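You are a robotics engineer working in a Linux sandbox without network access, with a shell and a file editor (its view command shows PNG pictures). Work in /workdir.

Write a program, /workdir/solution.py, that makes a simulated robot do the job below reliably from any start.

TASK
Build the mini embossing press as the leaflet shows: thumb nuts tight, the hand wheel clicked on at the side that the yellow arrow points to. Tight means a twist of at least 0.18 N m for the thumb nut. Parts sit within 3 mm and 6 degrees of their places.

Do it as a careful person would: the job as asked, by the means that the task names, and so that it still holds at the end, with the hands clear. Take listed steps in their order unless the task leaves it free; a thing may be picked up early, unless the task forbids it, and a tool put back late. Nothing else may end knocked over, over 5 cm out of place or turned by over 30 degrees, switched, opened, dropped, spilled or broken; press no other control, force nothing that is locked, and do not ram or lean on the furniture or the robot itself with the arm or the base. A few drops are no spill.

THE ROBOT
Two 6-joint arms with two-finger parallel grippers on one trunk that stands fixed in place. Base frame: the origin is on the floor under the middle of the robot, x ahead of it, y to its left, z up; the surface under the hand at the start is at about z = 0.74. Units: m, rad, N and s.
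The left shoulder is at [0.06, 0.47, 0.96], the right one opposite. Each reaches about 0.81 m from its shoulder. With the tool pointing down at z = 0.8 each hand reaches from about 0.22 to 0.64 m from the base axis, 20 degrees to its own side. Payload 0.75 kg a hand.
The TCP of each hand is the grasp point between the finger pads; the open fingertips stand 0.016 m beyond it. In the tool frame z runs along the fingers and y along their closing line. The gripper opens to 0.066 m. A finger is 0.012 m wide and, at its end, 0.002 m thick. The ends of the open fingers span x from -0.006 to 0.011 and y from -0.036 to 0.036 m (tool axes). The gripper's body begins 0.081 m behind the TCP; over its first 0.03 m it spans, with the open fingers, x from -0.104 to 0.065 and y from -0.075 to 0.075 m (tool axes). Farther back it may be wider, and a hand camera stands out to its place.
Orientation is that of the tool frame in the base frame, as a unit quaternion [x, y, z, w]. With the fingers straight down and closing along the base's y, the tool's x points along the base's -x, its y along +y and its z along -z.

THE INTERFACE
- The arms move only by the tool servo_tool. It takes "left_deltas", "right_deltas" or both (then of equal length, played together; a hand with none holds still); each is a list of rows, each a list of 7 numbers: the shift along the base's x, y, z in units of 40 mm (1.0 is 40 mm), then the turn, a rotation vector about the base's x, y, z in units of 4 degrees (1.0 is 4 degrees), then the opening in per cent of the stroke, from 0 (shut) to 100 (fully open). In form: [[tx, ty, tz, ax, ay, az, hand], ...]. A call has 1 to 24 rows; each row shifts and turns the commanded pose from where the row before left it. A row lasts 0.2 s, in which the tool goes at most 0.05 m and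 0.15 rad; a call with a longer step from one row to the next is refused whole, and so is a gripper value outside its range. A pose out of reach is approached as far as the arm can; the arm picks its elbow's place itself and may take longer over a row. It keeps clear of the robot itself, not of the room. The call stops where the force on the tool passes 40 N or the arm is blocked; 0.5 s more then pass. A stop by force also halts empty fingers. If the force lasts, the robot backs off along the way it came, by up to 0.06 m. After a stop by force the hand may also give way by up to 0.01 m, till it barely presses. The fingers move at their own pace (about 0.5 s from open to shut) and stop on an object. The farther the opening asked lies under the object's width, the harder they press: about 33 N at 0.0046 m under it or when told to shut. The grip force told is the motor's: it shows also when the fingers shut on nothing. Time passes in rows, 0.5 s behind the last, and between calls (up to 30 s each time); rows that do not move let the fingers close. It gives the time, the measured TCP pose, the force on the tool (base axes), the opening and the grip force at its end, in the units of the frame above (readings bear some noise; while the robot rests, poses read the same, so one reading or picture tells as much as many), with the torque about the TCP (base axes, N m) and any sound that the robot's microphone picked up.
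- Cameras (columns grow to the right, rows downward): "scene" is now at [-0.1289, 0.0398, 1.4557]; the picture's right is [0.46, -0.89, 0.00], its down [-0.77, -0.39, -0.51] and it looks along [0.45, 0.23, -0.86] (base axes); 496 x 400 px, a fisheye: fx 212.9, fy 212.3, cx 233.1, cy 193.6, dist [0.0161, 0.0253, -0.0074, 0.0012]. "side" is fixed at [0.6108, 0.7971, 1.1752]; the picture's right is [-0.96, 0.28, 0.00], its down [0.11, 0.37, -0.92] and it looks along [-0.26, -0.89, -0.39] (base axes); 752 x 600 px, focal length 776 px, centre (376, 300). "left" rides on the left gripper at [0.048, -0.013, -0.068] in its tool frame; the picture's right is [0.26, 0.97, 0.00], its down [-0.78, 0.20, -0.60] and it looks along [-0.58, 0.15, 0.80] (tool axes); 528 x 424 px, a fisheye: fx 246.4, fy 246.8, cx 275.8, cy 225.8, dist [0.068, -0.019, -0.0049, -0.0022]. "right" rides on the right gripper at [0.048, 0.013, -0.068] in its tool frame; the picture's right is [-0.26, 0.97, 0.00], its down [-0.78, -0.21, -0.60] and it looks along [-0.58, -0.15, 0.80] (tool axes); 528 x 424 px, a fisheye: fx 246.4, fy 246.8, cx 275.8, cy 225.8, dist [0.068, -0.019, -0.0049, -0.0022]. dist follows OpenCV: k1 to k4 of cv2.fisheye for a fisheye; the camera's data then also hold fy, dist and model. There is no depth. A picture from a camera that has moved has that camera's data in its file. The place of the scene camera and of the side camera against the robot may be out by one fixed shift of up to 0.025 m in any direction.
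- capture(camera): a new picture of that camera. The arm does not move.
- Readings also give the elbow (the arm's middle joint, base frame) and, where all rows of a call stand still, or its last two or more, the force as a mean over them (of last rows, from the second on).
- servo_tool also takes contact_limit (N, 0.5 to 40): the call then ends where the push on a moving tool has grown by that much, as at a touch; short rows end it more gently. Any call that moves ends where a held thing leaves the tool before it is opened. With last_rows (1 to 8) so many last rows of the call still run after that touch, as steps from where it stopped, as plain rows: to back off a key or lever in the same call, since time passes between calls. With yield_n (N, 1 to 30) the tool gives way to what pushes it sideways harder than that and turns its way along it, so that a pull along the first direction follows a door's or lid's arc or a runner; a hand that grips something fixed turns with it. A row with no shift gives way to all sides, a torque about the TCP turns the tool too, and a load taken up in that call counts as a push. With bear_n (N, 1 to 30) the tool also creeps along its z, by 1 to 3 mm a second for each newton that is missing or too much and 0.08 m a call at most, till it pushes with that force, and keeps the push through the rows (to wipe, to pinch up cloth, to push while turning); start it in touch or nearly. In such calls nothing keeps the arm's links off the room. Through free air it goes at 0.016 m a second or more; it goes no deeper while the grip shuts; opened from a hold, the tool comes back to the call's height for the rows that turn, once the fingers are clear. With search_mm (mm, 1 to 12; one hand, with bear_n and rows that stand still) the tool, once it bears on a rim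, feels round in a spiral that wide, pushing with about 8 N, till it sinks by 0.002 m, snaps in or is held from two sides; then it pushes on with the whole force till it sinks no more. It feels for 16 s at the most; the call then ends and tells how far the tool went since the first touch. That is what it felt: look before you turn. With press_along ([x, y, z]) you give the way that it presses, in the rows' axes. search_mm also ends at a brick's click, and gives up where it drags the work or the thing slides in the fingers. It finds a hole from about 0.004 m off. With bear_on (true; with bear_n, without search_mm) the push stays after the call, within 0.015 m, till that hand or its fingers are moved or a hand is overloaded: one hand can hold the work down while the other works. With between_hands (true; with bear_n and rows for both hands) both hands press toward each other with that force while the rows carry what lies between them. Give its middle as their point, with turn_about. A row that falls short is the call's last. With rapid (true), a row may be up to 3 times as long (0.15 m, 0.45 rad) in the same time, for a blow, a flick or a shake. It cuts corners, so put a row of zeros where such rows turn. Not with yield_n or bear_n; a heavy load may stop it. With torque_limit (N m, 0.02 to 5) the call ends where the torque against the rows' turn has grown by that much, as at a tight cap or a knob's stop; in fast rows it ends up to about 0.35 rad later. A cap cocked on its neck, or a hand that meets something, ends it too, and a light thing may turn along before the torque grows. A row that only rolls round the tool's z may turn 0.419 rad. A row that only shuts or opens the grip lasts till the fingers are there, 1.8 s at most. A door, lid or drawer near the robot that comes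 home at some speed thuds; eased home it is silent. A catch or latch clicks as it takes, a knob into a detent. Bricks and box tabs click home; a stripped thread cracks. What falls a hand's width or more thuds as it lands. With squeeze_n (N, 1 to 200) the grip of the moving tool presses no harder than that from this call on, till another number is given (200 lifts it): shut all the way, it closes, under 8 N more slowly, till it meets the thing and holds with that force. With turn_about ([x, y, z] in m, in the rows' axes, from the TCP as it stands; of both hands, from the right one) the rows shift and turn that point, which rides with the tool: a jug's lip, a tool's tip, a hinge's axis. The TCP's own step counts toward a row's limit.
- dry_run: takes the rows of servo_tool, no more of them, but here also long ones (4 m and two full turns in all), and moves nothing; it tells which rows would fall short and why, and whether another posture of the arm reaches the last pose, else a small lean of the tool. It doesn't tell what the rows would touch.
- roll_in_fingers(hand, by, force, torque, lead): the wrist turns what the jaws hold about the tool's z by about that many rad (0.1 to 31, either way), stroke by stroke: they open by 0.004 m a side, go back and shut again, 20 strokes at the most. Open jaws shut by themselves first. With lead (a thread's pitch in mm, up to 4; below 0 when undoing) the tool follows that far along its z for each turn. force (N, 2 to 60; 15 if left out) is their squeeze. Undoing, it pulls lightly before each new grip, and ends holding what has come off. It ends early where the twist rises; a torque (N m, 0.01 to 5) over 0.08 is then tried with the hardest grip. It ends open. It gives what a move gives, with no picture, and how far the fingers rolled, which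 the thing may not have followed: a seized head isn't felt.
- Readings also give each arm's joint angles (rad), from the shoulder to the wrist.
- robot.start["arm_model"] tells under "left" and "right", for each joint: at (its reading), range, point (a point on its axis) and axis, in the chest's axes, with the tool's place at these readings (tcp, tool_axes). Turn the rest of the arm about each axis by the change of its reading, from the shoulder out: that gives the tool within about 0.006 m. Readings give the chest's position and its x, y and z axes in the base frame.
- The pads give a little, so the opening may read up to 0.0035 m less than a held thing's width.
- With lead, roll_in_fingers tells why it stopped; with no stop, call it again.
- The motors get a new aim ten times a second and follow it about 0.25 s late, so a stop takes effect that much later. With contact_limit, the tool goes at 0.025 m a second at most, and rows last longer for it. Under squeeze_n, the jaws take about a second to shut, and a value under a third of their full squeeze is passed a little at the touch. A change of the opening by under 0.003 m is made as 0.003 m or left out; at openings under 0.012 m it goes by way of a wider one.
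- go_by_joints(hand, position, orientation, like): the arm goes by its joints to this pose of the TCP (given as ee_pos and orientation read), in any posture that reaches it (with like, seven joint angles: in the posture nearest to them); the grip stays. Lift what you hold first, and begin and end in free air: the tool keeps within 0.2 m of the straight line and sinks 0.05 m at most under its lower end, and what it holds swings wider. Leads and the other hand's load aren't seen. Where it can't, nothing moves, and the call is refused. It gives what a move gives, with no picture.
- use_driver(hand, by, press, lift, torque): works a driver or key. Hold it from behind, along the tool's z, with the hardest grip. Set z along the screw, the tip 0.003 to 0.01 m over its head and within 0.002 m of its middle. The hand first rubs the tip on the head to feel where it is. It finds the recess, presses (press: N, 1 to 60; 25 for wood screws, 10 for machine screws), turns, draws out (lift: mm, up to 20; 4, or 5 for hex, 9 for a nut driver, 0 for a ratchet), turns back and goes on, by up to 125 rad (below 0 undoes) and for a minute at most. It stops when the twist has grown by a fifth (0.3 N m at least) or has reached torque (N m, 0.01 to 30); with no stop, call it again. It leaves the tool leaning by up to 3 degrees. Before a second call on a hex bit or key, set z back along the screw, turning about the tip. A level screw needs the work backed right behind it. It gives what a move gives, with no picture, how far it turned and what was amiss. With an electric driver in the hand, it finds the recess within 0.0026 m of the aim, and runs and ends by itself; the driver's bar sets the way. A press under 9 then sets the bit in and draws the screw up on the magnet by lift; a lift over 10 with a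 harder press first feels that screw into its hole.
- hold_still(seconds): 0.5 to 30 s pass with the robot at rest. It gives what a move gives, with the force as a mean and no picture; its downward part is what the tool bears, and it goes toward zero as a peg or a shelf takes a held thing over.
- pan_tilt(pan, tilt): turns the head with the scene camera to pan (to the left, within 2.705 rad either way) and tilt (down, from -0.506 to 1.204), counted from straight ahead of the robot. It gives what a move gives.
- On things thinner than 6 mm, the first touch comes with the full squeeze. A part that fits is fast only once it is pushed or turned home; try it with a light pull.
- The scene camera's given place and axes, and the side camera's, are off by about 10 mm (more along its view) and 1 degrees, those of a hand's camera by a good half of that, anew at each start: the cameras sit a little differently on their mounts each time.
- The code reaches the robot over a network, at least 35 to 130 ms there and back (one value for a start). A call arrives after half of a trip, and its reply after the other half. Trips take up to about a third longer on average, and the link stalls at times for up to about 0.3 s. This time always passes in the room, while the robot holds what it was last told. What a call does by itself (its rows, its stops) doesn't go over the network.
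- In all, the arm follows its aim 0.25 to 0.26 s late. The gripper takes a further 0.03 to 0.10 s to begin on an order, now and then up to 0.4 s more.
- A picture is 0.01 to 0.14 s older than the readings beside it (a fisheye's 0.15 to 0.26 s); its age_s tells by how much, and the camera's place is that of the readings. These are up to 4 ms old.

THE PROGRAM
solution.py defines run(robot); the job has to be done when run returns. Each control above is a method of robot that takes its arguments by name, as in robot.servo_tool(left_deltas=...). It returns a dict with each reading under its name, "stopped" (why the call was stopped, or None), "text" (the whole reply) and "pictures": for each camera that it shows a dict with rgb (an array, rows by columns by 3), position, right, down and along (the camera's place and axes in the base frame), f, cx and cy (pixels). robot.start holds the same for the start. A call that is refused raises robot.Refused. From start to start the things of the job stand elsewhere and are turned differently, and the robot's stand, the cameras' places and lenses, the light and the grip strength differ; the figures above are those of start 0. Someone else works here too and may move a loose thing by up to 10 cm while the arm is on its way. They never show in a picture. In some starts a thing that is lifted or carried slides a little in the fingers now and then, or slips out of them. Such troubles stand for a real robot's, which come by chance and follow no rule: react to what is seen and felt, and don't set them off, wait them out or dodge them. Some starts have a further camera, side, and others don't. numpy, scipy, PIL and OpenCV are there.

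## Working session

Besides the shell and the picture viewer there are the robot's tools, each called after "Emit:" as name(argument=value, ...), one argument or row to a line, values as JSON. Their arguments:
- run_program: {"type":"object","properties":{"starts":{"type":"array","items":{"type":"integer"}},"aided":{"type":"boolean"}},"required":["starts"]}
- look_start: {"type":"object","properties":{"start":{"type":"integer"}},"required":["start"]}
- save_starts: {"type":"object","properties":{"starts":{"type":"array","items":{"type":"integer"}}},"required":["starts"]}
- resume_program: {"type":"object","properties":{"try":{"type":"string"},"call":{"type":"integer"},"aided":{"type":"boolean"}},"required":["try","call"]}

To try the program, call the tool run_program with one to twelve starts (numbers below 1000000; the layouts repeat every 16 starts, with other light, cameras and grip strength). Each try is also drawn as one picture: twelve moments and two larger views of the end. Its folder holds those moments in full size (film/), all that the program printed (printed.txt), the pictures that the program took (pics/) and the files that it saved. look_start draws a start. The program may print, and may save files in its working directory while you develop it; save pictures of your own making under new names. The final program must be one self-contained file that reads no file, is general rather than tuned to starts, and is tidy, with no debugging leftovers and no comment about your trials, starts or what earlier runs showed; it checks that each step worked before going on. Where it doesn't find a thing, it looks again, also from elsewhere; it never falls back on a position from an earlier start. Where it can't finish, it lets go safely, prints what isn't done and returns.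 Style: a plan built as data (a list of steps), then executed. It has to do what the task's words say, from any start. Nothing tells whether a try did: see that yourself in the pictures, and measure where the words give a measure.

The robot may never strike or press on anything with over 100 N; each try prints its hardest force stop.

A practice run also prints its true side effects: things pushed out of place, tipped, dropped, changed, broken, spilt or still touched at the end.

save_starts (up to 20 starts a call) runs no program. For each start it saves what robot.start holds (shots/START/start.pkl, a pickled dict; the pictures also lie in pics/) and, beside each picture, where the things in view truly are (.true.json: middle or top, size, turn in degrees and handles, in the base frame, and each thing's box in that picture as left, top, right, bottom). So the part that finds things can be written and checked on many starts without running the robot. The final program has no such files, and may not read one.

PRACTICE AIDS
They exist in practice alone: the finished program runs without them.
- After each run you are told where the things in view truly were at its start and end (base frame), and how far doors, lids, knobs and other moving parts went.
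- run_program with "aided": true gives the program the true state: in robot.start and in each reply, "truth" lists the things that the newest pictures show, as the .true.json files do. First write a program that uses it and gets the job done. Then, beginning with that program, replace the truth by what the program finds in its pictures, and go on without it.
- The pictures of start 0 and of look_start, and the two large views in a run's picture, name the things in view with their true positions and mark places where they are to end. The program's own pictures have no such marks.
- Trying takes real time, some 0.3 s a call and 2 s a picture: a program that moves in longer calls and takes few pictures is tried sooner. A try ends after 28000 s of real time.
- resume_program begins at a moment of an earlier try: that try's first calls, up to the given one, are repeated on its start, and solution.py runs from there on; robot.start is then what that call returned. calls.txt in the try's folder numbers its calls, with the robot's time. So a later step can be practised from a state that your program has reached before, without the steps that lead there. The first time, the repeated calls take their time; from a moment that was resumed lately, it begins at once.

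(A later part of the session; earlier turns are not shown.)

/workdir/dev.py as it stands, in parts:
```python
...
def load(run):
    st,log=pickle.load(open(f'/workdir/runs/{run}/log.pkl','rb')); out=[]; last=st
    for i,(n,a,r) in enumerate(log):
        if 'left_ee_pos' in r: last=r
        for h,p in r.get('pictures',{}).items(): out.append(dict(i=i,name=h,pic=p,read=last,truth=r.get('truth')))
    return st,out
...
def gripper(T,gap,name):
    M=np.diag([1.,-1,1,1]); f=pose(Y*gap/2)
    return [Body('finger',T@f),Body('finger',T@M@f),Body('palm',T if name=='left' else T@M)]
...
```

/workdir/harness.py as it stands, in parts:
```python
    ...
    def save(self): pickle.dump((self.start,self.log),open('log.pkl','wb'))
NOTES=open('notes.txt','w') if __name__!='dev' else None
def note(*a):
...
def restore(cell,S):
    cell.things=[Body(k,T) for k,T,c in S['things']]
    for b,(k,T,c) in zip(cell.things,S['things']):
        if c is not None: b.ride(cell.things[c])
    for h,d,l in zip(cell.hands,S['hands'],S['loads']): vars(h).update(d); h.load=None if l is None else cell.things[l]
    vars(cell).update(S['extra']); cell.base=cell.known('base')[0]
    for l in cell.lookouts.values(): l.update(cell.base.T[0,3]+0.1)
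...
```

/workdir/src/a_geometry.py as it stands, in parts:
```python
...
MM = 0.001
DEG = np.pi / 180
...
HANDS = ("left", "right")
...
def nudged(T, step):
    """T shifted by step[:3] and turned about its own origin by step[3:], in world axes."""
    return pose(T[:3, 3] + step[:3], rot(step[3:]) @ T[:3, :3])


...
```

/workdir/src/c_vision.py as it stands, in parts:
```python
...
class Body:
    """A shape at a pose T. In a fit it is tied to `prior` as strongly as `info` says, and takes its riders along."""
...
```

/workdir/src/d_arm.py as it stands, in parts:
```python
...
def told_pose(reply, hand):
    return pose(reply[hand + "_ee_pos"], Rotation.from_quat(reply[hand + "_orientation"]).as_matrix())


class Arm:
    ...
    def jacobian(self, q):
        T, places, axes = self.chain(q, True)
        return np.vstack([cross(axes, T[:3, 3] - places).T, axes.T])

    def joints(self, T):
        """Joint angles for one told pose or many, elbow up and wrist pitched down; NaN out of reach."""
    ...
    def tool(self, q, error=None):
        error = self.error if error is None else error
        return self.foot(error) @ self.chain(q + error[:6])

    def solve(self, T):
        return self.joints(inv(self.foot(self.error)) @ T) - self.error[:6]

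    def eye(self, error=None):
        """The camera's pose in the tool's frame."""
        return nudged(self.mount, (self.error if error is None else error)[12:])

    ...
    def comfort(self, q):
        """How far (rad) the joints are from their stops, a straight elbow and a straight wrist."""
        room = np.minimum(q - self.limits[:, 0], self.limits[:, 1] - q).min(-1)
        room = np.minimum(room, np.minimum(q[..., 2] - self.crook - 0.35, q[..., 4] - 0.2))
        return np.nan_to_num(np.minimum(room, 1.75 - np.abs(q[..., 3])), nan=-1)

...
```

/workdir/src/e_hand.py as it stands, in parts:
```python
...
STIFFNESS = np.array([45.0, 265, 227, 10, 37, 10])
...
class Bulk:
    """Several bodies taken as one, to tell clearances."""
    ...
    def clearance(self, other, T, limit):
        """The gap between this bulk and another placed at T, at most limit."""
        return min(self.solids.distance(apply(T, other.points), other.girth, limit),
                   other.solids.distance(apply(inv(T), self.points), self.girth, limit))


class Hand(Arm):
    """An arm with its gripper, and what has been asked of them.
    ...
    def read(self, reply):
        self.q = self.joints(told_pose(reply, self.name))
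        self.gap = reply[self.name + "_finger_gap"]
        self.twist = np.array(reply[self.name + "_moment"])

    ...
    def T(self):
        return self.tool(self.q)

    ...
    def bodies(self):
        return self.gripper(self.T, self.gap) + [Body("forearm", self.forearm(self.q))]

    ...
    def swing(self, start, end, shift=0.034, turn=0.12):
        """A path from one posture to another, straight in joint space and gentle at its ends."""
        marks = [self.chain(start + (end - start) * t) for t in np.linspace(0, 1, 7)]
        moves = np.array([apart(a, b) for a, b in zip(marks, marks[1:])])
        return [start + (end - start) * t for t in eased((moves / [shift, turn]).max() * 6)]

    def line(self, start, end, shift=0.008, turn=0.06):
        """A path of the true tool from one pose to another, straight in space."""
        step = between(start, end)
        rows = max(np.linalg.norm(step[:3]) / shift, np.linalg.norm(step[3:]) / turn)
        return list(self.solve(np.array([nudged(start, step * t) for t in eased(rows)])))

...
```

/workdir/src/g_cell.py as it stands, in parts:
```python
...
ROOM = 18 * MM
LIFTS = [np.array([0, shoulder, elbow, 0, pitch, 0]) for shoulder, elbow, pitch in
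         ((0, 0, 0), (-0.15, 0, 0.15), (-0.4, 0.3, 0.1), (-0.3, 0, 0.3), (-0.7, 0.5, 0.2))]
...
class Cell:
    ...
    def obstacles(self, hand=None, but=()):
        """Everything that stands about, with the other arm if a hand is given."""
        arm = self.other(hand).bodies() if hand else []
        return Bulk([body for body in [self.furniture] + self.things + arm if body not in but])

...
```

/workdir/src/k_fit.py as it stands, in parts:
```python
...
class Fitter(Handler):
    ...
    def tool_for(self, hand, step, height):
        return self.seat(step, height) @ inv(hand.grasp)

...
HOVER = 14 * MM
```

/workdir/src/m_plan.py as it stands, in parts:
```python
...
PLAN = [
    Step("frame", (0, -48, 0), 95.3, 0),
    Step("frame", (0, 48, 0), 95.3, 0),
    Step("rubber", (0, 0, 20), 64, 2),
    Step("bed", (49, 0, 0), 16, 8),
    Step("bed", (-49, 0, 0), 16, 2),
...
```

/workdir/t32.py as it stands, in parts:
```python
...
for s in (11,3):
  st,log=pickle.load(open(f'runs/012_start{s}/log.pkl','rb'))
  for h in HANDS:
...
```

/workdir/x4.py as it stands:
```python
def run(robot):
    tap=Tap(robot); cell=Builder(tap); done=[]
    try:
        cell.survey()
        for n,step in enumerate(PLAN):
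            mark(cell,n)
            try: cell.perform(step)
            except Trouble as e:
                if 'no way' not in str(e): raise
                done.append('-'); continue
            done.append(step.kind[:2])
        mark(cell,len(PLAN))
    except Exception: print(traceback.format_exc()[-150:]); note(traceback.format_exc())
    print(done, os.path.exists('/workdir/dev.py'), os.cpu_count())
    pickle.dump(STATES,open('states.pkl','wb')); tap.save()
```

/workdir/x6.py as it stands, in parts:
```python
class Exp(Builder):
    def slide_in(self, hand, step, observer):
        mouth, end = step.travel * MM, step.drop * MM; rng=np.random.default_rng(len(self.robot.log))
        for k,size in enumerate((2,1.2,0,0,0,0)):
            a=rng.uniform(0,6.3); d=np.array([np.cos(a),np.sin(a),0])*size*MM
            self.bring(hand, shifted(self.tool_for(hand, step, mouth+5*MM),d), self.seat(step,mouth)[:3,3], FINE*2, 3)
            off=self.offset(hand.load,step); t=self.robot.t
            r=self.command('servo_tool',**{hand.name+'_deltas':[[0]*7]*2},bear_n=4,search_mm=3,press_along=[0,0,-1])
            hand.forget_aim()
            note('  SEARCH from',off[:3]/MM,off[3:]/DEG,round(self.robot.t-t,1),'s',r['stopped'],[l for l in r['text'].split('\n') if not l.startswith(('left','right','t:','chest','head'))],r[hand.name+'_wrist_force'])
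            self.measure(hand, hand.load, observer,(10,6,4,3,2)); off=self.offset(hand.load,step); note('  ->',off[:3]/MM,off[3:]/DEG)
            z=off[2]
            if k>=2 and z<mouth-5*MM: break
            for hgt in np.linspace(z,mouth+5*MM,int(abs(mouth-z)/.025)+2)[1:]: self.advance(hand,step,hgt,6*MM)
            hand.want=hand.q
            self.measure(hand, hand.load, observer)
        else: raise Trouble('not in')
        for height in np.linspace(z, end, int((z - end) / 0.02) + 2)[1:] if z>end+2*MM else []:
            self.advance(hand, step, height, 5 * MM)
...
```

```bash
cd /workdir; for s in 11 15 0; do echo == $s; grep -E "STEP|SEARCH|->|seated|Trouble|Missing" runs/013_start$s/notes.txt | cut -c1-330 | head -48; done
```

```text
== 11
STEP frame (0, -48, 0) ['right'] 0.37 240 82
  SEARCH from [ 2.26  1.4  99.15] [-0.23 -0.76  0.39] 17.4 s None ['the right tool went since the first touch: [-0.0023, -0.0033, -0.0011]'] [-3.8, -4.7, 4.1]
  -> [ 1.36  0.99 96.57] [0.33 0.7  0.81]
  SEARCH from [-1.36 -0.24 99.96] [0.21 0.27 0.26] 8.8 s stopped in row 2 (right hand): it sank and bears again, or is held from two sides; the commanded pose is now the measured one ['the right tool went since the first touch: [-0.0019, 0.003, -0.0261]', 'stopped in row 2 (right hand): it sank and bears again, or is held from t
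  -> [-0.13  0.76 70.11] [-2.29  0.54  0.16]
  SEARCH from [ -0.57   0.49 101.46] [ 0.56 -0.1  -0.03] 10.9 s stopped in row 2 (right hand): it sank and bears again, or is held from two sides; the commanded pose is now the measured one ['the right tool went since the first touch: [-0.0016, -0.0006, -0.011]', 'stopped in row 2 (right hand): it sank and bears again, or is hel
  -> [-1.    2.69 85.6 ] [ 0.52  3.06 -0.03]
  seated [-0.18  1.16 -0.29] [1.06 0.   0.07]
STEP frame (0, 48, 0) ['left'] 0.83 362 137
  SEARCH from [  1.29   2.89 103.09] [-0.09 -0.35  0.6 ] 16.9 s None ['the left tool went since the first touch: [0.0008, 0.001, -0.0012]'] [-6.9, 14.5, 3.5]
  -> [  1.88   5.9  102.57] [ 2.07 -0.04 -1.29]
  SEARCH from [-0.35  3.   98.34] [0.42 0.3  0.39] 16.8 s None ['the left tool went since the first touch: [-0.0004, 0.0006, -0.0007]'] [-6.6, 14.9, 3.3]
  -> [-0.09  3.97 98.36] [ 0.1   0.38 -1.18]
  SEARCH from [ 0.81  2.37 98.42] [0.6  0.23 0.29] 17.2 s None ['the left tool went since the first touch: [-0.001, -0.0009, 0.0014]'] [-2.0, 5.0, 3.1]
  -> [-0.13  5.19 99.68] [1.   0.25 3.88]
  SEARCH from [  1.71   1.27 101.44] [0.99 0.13 0.41] 17.4 s None ['the left tool went since the first touch: [0.0012, -0.0004, -0.0033]'] [2.6, -13.0, 7.8]
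  -> [ 4.62 -1.42 98.95] [-1.19 -0.4  -1.54]
  SEARCH from [ 1.59  1.48 99.22] [ 0.37 -0.01  0.53] 16.9 s None ['the left tool went since the first touch: [0.0034, -0.0033, 0.0023]'] [-7.1, 12.6, 3.1]
  -> [  5.28   1.44 101.22] [ 2.82  0.32 -1.75]
  SEARCH from [ 0.05  1.67 98.17] [0.49 0.24 0.19] 17.4 s None ['the left tool went since the first touch: [0.0008, -0.0004, -0.0014]'] [-7.7, 13.7, 2.7]
  -> [ 2.73 -0.6  97.42] [-1.51 -0.41 -1.9 ]
    else: raise Trouble('not in')
<run_path>.Trouble: not in
== 15
STEP frame (0, -48, 0) ['right'] 0.58 168 60
  SEARCH from [-1.92  0.96 99.67] [ 0.43 -0.63  0.24] 7.9 s stopped in row 2 (right hand): it sank and bears again, or is held from two sides; the commanded pose is now the measured one ['the right tool went since the first touch: [-0.0009, 0.0009, -0.0102]', 'stopped in row 2 (right hand): it sank and bears again, or is held fr
  -> [ 0.34 -0.62 77.64] [-1.77 -2.05 -0.09]
  SEARCH from [ -0.16  -0.86 101.95] [ 0.52  0.28 -0.21] 7.1 s stopped in row 2 (right hand): it sank and bears again, or is held from two sides; the commanded pose is now the measured one ['the right tool went since the first touch: [-0.0009, 0.0003, -0.0082]', 'stopped in row 2 (right hand): it sank and bears again, or is held
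  -> [ 0.31  0.74 86.8 ] [ 0.43  1.94 -0.43]
  SEARCH from [ -0.05   0.48 102.27] [-0.17 -0.53  0.14] 12.2 s None ['the right tool went since the first touch: [0.0, -0.0085, -0.0011]'] [3.6, 2.1, 2.1]
  -> [ 3.72 -4.31 95.02] [ 1.46 -0.29 -0.15]
  SEARCH from [  0.35  -0.23 100.96] [ 0.16  0.1  -0.26] 18.6 s None ['the right tool went since the first touch: [0.0031, 0.0037, -0.0008]'] [2.8, 3.5, 4.9]
  -> [ 8.1   8.35 95.05] [ 0.97 -0.15  0.16]
  SEARCH from [  0.27   0.55 100.83] [-0.52  0.14 -0.22] 18.2 s None ['the right tool went since the first touch: [-0.0039, -0.0039, -0.0059]'] [-1.2, -5.4, -1.6]
  -> [-0.72 -0.13 90.05] [-0.61 -0.2  -0.91]
  seated [-0.54 -0.11 -0.64] [-0.1   0.04  0.45]
STEP frame (0, 48, 0) ['left'] 1.47 316 128
  SEARCH from [  0.43  -2.21 101.84] [-0.4  -0.1   0.51] 18.2 s None ['the left tool went since the first touch: [0.0017, -0.002, -0.0004]'] [-5.3, 10.9, 2.6]
  -> [ 2.9  -5.87 93.55] [-0.07 -0.17  0.32]
  SEARCH from [ 1.25  0.59 98.9 ] [-0.03  0.34  0.07] 7.9 s stopped in row 2 (left hand): it sank and bears again, or is held from two sides; the commanded pose is now the measured one ['the left tool went since the first touch: [-0.0101, -0.0011, -0.0062]', 'stopped in row 2 (left hand): it sank and bears again, or is held from
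  -> [ 0.44 -0.81 89.79] [ 0.96 -7.59 -0.95]
  SEARCH from [  0.12   0.04 100.96] [ 0.12  0.38 -0.19] 17.4 s None ['the left tool went since the first touch: [-0.0015, 0.0001, -0.0363]'] [-2.1, 11.4, 0.4]
  -> [ 0.59  1.53 50.26] [-1.63 -1.57  3.67]
  seated [-0.03 -0.   -0.1 ] [ 0.12 -0.1  -0.85]
STEP rubber (0, 0, 20) ['right'] 1.73 429 177
  SEARCH from [ 2.02 -0.16 69.24] [ 0.36 -0.47 -0.23] 16.1 s stopped in row 2 (right hand): it sank and bears again, or is held from two sides; the commanded pose is now the measured one ['the right tool went since the first touch: [-0.006, -0.002, -0.0643]', 'stopped in row 2 (right hand): it sank and bears again, or is held fr
  -> [ 0.91 -1.02 -0.78] [ 0.39 -0.66  0.29]
  SEARCH from [-0.23 -1.18 69.14] [ 0.18 -0.01 -0.04] 12.6 s None [] [-0.2, 0.3, 0.1]
  -> [0.77 0.3  6.18] [ 0.26 -1.06 -0.12]
  SEARCH from [ 0.56  0.31 69.52] [ 0.38 -0.44 -0.05] 10.4 s None ['the right tool went since the first touch: [-0.0013, -0.001, -0.0569]'] [-4.0, -3.7, 0.0]
  -> [0.88 0.15 4.44] [-0.22 -1.48 -0.19]
  seated [-0.46  1.26 -0.83] [ 0.08 -0.2  -0.44]
STEP bed (49, 0, 0) ['right'] 0.88 539 223
    raise Trouble("no clear way for the " + hand.name + " arm")
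<run_path>.Trouble: no clear way for the right arm
== 0
STEP frame (0, -48, 0) ['left'] 0.58 131 54
  SEARCH from [  1.37  -0.12 104.78] [-0.95 -0.27 -0.7 ] 7.7 s stopped in row 2 (left hand): it sank and bears again, or is held from two sides; the commanded pose is now the measured one ['the left tool went since the first touch: [-0.0033, 0.002, -0.0083]', 'stopped in row 2 (left hand): it sank and bears again, or is held fro
  -> [ 0.48 -0.34 87.88] [-1.87 -0.45 -0.76]
  SEARCH from [ 1.25  0.43 98.3 ] [-0.31  0.48 -0.39] 7.5 s stopped in row 2 (left hand): it sank and bears again, or is held from two sides; the commanded pose is now the measured one ['the left tool went since the first touch: [-0.0032, 0.0014, -0.0082]', 'stopped in row 2 (left hand): it sank and bears again, or is held from 
  -> [ 0.48 -0.38 87.83] [-0.96 -0.5  -0.31]
  SEARCH from [-0.01 -0.21 99.96] [-0.21  0.22 -0.09] 18.5 s None ['the left tool went since the first touch: [0.0012, 0.0003, -0.0001]'] [2.8, -1.9, 5.3]
  -> [ 3.89 -4.38 96.04] [-2.56 -0.32  0.04]
  SEARCH from [ -1.17  -0.95 101.58] [0.39 0.68 0.05] 14.4 s stopped in row 2 (left hand): it sank and bears again, or is held from two sides; the commanded pose is now the measured one ['the left tool went since the first touch: [-0.0023, 0.0011, -0.0277]', 'stopped in row 2 (left hand): it sank and bears again, or is held from
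  -> [ 0.29  0.75 68.41] [ 2.94  0.14 -0.06]
  seated [-0.2   0.06 -0.19] [-0.11  0.07 -0.7 ]
STEP frame (0, 48, 0) ['left'] 0.21 294 119
  SEARCH from [-2.43 -0.69 99.47] [-0.15 -0.48 -0.1 ] 12.4 s stopped in row 2 (left hand): it sank and bears again, or is held from two sides; the commanded pose is now the measured one ['the left tool went since the first touch: [0.0005, 0.001, -0.0325]', 'stopped in row 2 (left hand): it sank and bears again, or is held from t
  -> [ 0.67  0.08 54.5 ] [-1.56 -1.48  0.04]
  SEARCH from [  0.1    0.88 101.27] [-0.68 -0.52 -0.21] 10.2 s stopped in row 2 (left hand): it sank and bears again, or is held from two sides; the commanded pose is now the measured one ['the left tool went since the first touch: [-0.0034, 0.0015, -0.0289]', 'stopped in row 2 (left hand): it sank and bears again, or is held f
  -> [ 0.62 -0.03 67.4 ] [-2.92 -1.7  -0.03]
  SEARCH from [-1.4   1.01 98.52] [-0.66  0.27 -0.08] 11.8 s stopped in row 2 (left hand): it sank and bears again, or is held from two sides; the commanded pose is now the measured one ['the left tool went since the first touch: [-0.0002, 0.0005, -0.0429]', 'stopped in row 2 (left hand): it sank and bears again, or is held from
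  -> [ 0.51 -0.12 44.76] [-1.59  0.06  0.07]
  seated [-0.71 -0.22 -0.41] [-0.14  0.16 -0.08]
STEP rubber (0, 0, 20) ['left'] 1.19 393 168
  SEARCH from [ 0.73  3.02 69.85] [-0.48 -0.36 -0.23] 12.6 s None [] [-0.4, 1.0, 0.1]
  -> [-0.   -0.45 10.83] [-1.82 -1.81 -0.32]
  SEARCH from [-0.76 -0.53 69.22] [-0.28 -0.08 -0.17] 10.2 s stopped in row 2 (left hand): it sank and bears again, or is held from two sides; the commanded pose is now the measured one ['the left tool went since the first touch: [-0.0002, 0.0006, -0.0057]', 'stopped in row 2 (left hand): it sank and bears again, or is held from
  -> [ 0.16 -2.39 54.38] [-12.89  -2.39  -0.46]
  SEARCH from [ 0.01  0.24 67.23] [-0.16 -0.08 -0.25] 9.0 s stopped in row 2 (left hand): it sank and bears again, or is held from two sides; the commanded pose is now the measured one ['the left tool went since the first touch: [-0.0003, 0.0007, -0.0077]', 'stopped in row 2 (left hand): it sank and bears again, or is held from 
  -> [ 0.72 -4.81 53.84] [-8.03 -1.76  0.65]
    raise Trouble("out of reach")
<run_path>.Trouble: out of reach
```

```bash
cd /workdir; cat > t33.py <<'E'
from dev import *
import matplotlib; matplotlib.use('Agg'); import matplotlib.pyplot as plt
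fig,ax=plt.subplots(4,6,figsize=(18,10)); k=0
for s in (11,3):
  st,log=pickle.load(open(f'runs/012_start{s}/log.pkl','rb'))
  for h in HANDS:
    H=Hand(st,h); cmd=told_pose(st,h); L=[];Tq=[]
    for n,a,r in log:
        for row in a.get(h+'_deltas') or []:
            row=np.array(row); cmd=nudged(cmd,np.r_[row[:3]*.04,row[3:6]*4*DEG])
        q=H.joints(told_pose(r,h)); L.append(H.joints(cmd)-q); Tq.append(H.jacobian(q).T@np.r_[r[h+'_wrist_force'],r[h+'_moment']]/STIFFNESS)
    L=np.array(L)[4:]*1e3; Tq=np.array(Tq)[4:]*1e3
    for j in range(6): ax[k,j].plot(L[:,j]); ax[k,j].plot(-Tq[:,j]); ax[k,j].set_title(f'{s}{h[0]} j{j+1}')
    k+=1
plt.tight_layout(); plt.savefig('v/a.png',dpi=80)
E
python t33.py
```

```text
Traceback (most recent call last):
  File "/workdir/t33.py", line 2, in <module>
    import matplotlib; matplotlib.use('Agg'); import matplotlib.pyplot as plt
    ^^^^^^^^^^^^^^^^^
ModuleNotFoundError: No module named 'matplotlib'
```

View /workdir/v/a.png

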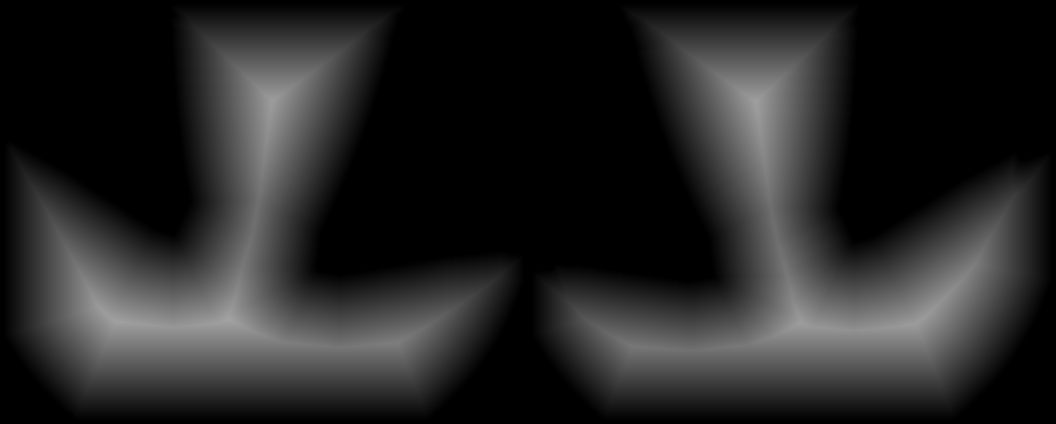

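```bash
cd /workdir; cat >> dev.py <<'E'
def chart(series,title='',w=250,h=170):
    im=np.full((h,w,3),255,np.uint8); al=np.concatenate([np.ravel(s) for s in series]); lo,hi=np.nanmin(al),np.nanmax(al); hi+=1e-9
    y=lambda v:h-8-(v-lo)/(hi-lo)*(h-26)
    if lo<0<hi: cv2.line(im,(0,int(y(0))),(w,int(y(0))),(190,190,190))
    for s,c in zip(series,[(0,0,255),(230,120,0),(0,160,0),(200,0,200),(0,0,0),(0,180,180)]):
        cv2.polylines(im,[np.c_[np.linspace(4,w-4,len(s)),y(np.array(s))].astype(np.int32)],False,c,1,cv2.LINE_AA)
    cv2.putText(im,f'{title} {lo:.1f}..{hi:.1f}',(3,12),0,0.4,(0,0,0),1,cv2.LINE_AA); cv2.rectangle(im,(0,0),(w-1,h-1),(0,0,0)); return im
E
sed -i '/matplotlib/d; s/^fig,ax.*/ims=[]/; s/for j in range(6): ax.*/ims+=[chart([L[:,j],-Tq[:,j]],f"{s}{h[0]} j{j+1}") for j in range(6)]/; /k+=1/d; s/^plt.*/mont(ims,6,"v\/a.png")/' t33.py; python t33.py
```

```text
(no output)
```

View /workdir/v/a.png

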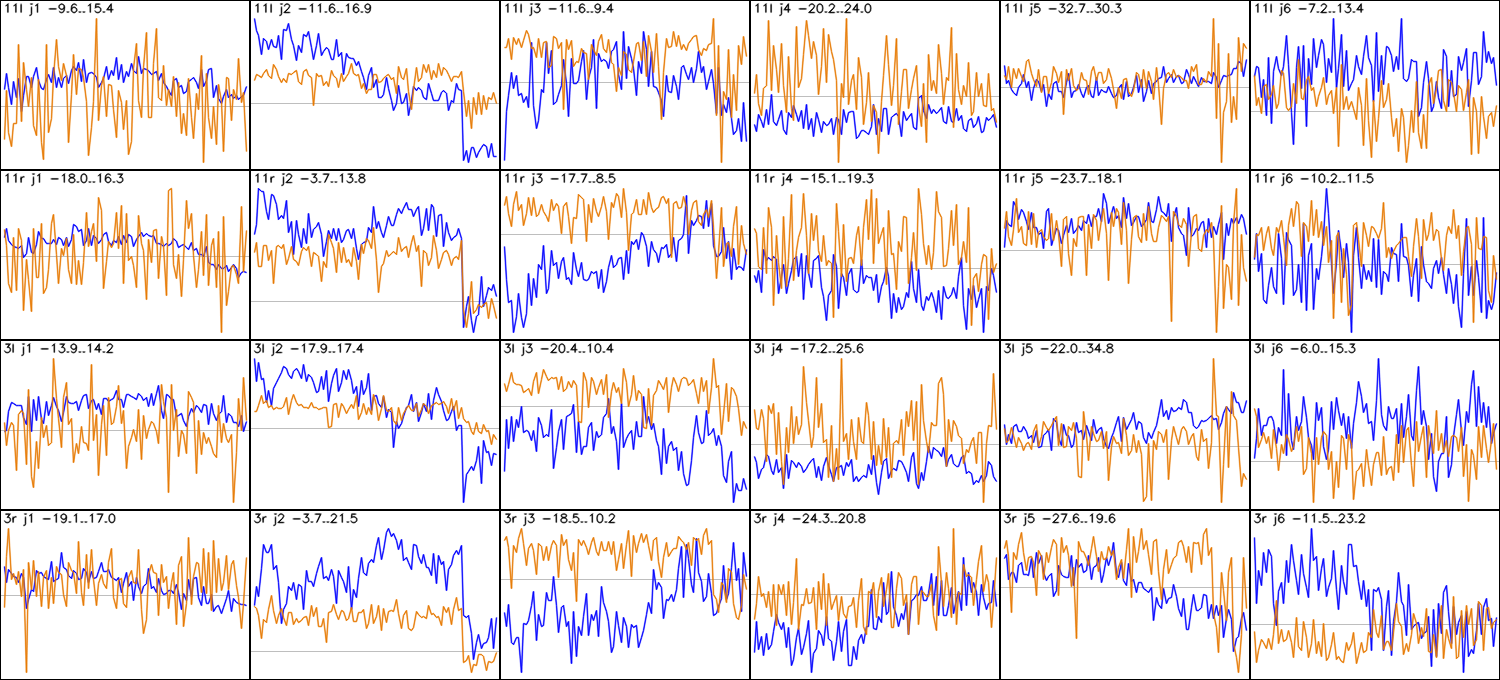

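```bash
cd /workdir; cat >> dev.py <<'E'
exec(open('/workdir/harness.py').read().replace("if __name__!='dev' else None","if 0 else None"))
class Rob:
    t=0; log=[]
def offline(run,label='end',cls=None):
    st,log=pickle.load(open(f'/workdir/runs/{run}/log.pkl','rb')); S=[x for x in pickle.load(open(f'/workdir/runs/{run}/states.pkl','rb')) if x[0]==label][-1]
    r=Rob(); r.start=st; it=iter(log); r.hold_still=r.capture=lambda **k:next(it)[2]
    c=(cls or Builder)(r); restore(c,S[3]); c.log=log; c.n=S[1]; return c
E
cat > t34.py <<'E'
from dev import *
c=offline('013_start15'); h=c.hands[1]; step=PLAN[3]
goal=h.solve(c.tool_for(h,step,step.travel*MM+HOVER)); print(h.q,goal,h.comfort(h.q),h.comfort(goal),h.gap,h.opening)
g=Bulk(h.gripper(np.eye(4),h.gap)+[Body(h.load.kind,h.grasp)])
for q in (h.q,goal):
    print([(b.kind,round(Bulk([b]).clearance(g,h.tool(q),.03)/MM,1)) for b in [c.furniture]+c.things+c.hands[0].bodies() if Bulk([b]).clearance(g,h.tool(q),.03)<.03])
world=c.obstacles(h,[h.load])
for up in LIFTS[1:3]:
  for a,b in ((h.q,h.q+up),(h.q+up,goal+up),(goal+up,goal)):
    print([f'{world.clearance(g,h.tool(q),ROOM)/MM:.0f}' for q in h.swing(a,b,.015,.1)], np.min(h.comfort(np.array(h.swing(a,b)))).round(2))
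E
python t34.py; tail -22 runs/013_start15/notes.txt | cut -c1-150 | head -12; ls runs/013_start15/pics | tail -4
```

```text
[-0.1   0.45  1.79  0.11  0.77  0.57] [ 0.64  1.01  0.67 -0.06  1.32  0.64] 0.5707133466348449 0.1281227029508144 0.0504 0
[('bed', np.float64(-4.0))]
[('base', np.float64(13.5)), ('frame', np.float64(12.5)), ('frame', np.float64(12.0)), ('rubber', np.float64(5.5))]
['18', '18', '18', '18', '18', '18', '18'] 0.6
['18', '18', '18', '18', '18', '18', '18', '18', '18', '18', '18', '18', '18', '18', '18', '18', '18', '18', '18', '18', '18', '18', '17', '18', '18', '18', '18', '18', '18', '18'] 0.13
['14', '11', '7', '8', '10', '9', '7', '5'] 0.13
['18', '18', '18', '18', '18', '18', '18', '18', '18', '18', '18'] 0.58
['18', '18', '18', '18', '18', '18', '18', '18', '18', '18', '18', '18', '18', '18', '18', '18', '18', '18', '18', '18', '18', '18', '18', '18', '18', '18', '18', '18', '18'] 0.43
['18', '18', '18', '18', '13', '4', '5', '5', '8', '10', '7', '5'] 0.13
   trim [ 0.97 -0.25  0.64] [-0.27 -0.19 -0.24]
  locate bed 0.92 [ 0.03  0.05 -0.45] [ 0.07 -0.1   0.  ]
   trim [ 1.94 -1.43 -0.25] [-0.07  0.13  0.12]
   trim [ 1.44 -1.09  1.35] [-0.19  0.19 -0.25]
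   trim [-0.76  0.22 -0.63] [-0.15  0.28  0.12]
  gap 50.4 52.0
  locate bed 0.82 [-1.03  0.79 -0.44] [-0.19  0.33  0.35]
Traceback (most recent call last):
  File "solution.py", line 1865, in run
    try: cell.perform(step)
         ~~~~~~~~~~~~^^^^^^
  File "solution.py", line 1809, in perform
262_right.json
262_right.png
269_right.json
269_right.png
```

View /workdir/runs/013_start15/film.png

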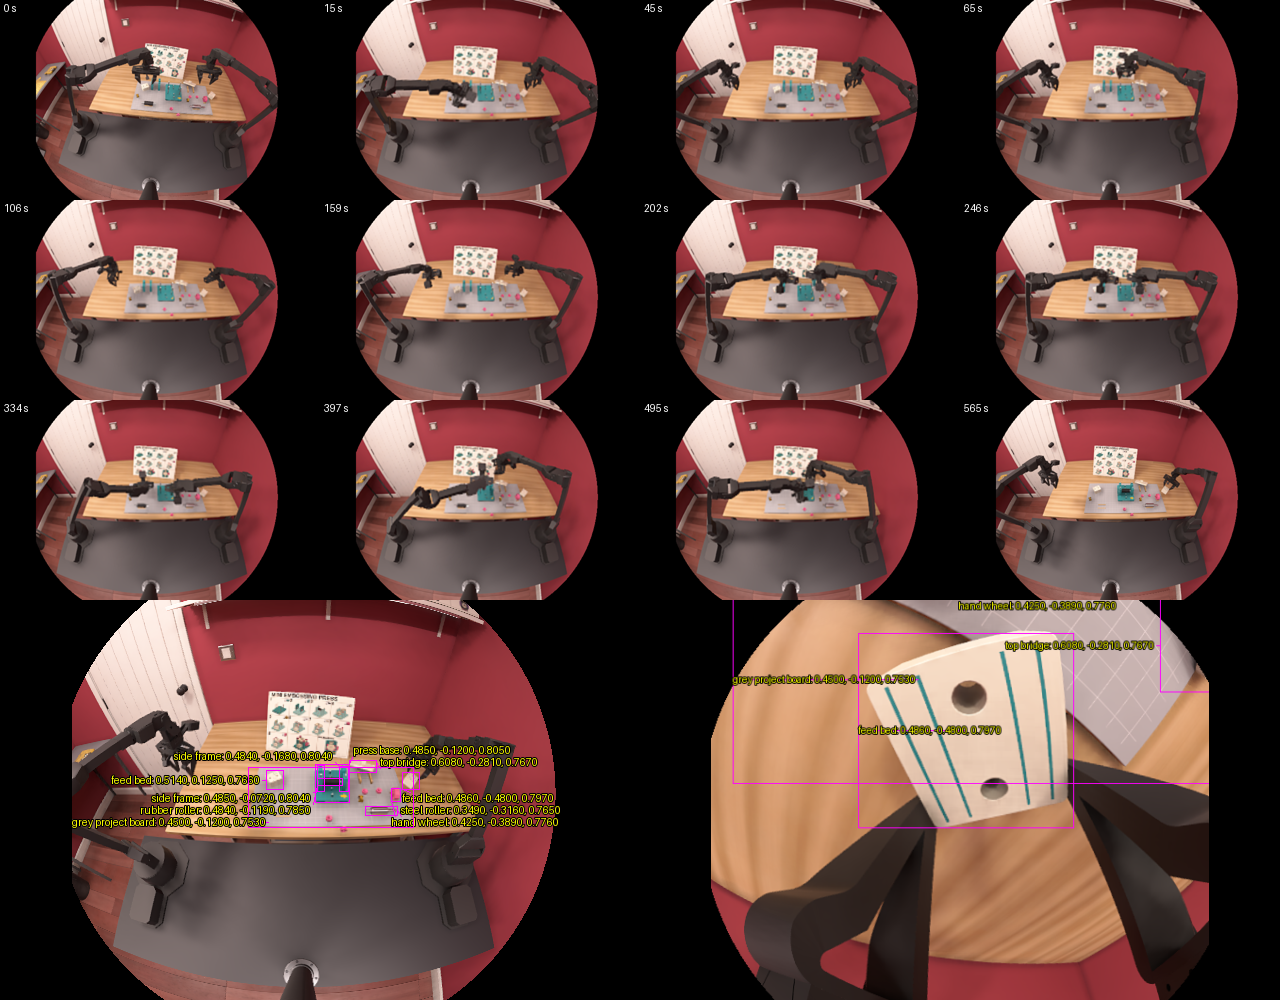

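```bash
cd /workdir; ls; wc -l src/*.py harness.py dev.py x4.py x6.py; cat build.sh
```

```text
__pycache__
build.sh
bundle.py
cal
cal0.py
cal10.pkl
colours.npy
crop.py
dev.py
grid0.py
harness.py
kin0.py
lag.pkl
lib0.py
mont.py
o1.txt
o2.txt
old_b_shapes.py
old_c_vision.py
old_d_arm.py
pics
plot.py
runs
shots
solution.py
src
start0
t1.py
t10.py
t11.py
t12.py
t13.py
t14.py
t15.py
t16.py
t17.py
t18.py
t19.py
t2.py
t20.py
t21.py
t22.py
t23.py
t24.py
t25.py
t26.py
t27.py
t28.py
t29.py
t3.py
t30.py
t31.py
t32.py
t33.py
t34.py
t4.py
t5.py
t6.py
t7.py
t8.py
t9.py
trims.pkl
v
vis0.py
x1.py
x2.py
x3.py
x4.py
x5.py
x6.py
  241 src/a_geometry.py
  178 src/b_shapes.py
  277 src/c_vision.py
  127 src/d_arm.py
  152 src/e_hand.py
  116 src/f_search.py
  170 src/g_cell.py
  134 src/h_survey.py
  180 src/i_grips.py
   84 src/j_handle.py
  118 src/k_fit.py
   33 src/m_plan.py
   28 harness.py
   81 dev.py
   15 x4.py
   34 x6.py
 1968 total
#!/bin/bash
# usage: build.sh extra.py
cd /workdir; cat src/*.py harness.py $1 > solution.py; python -m py_compile solution.py && wc -l solution.py
```

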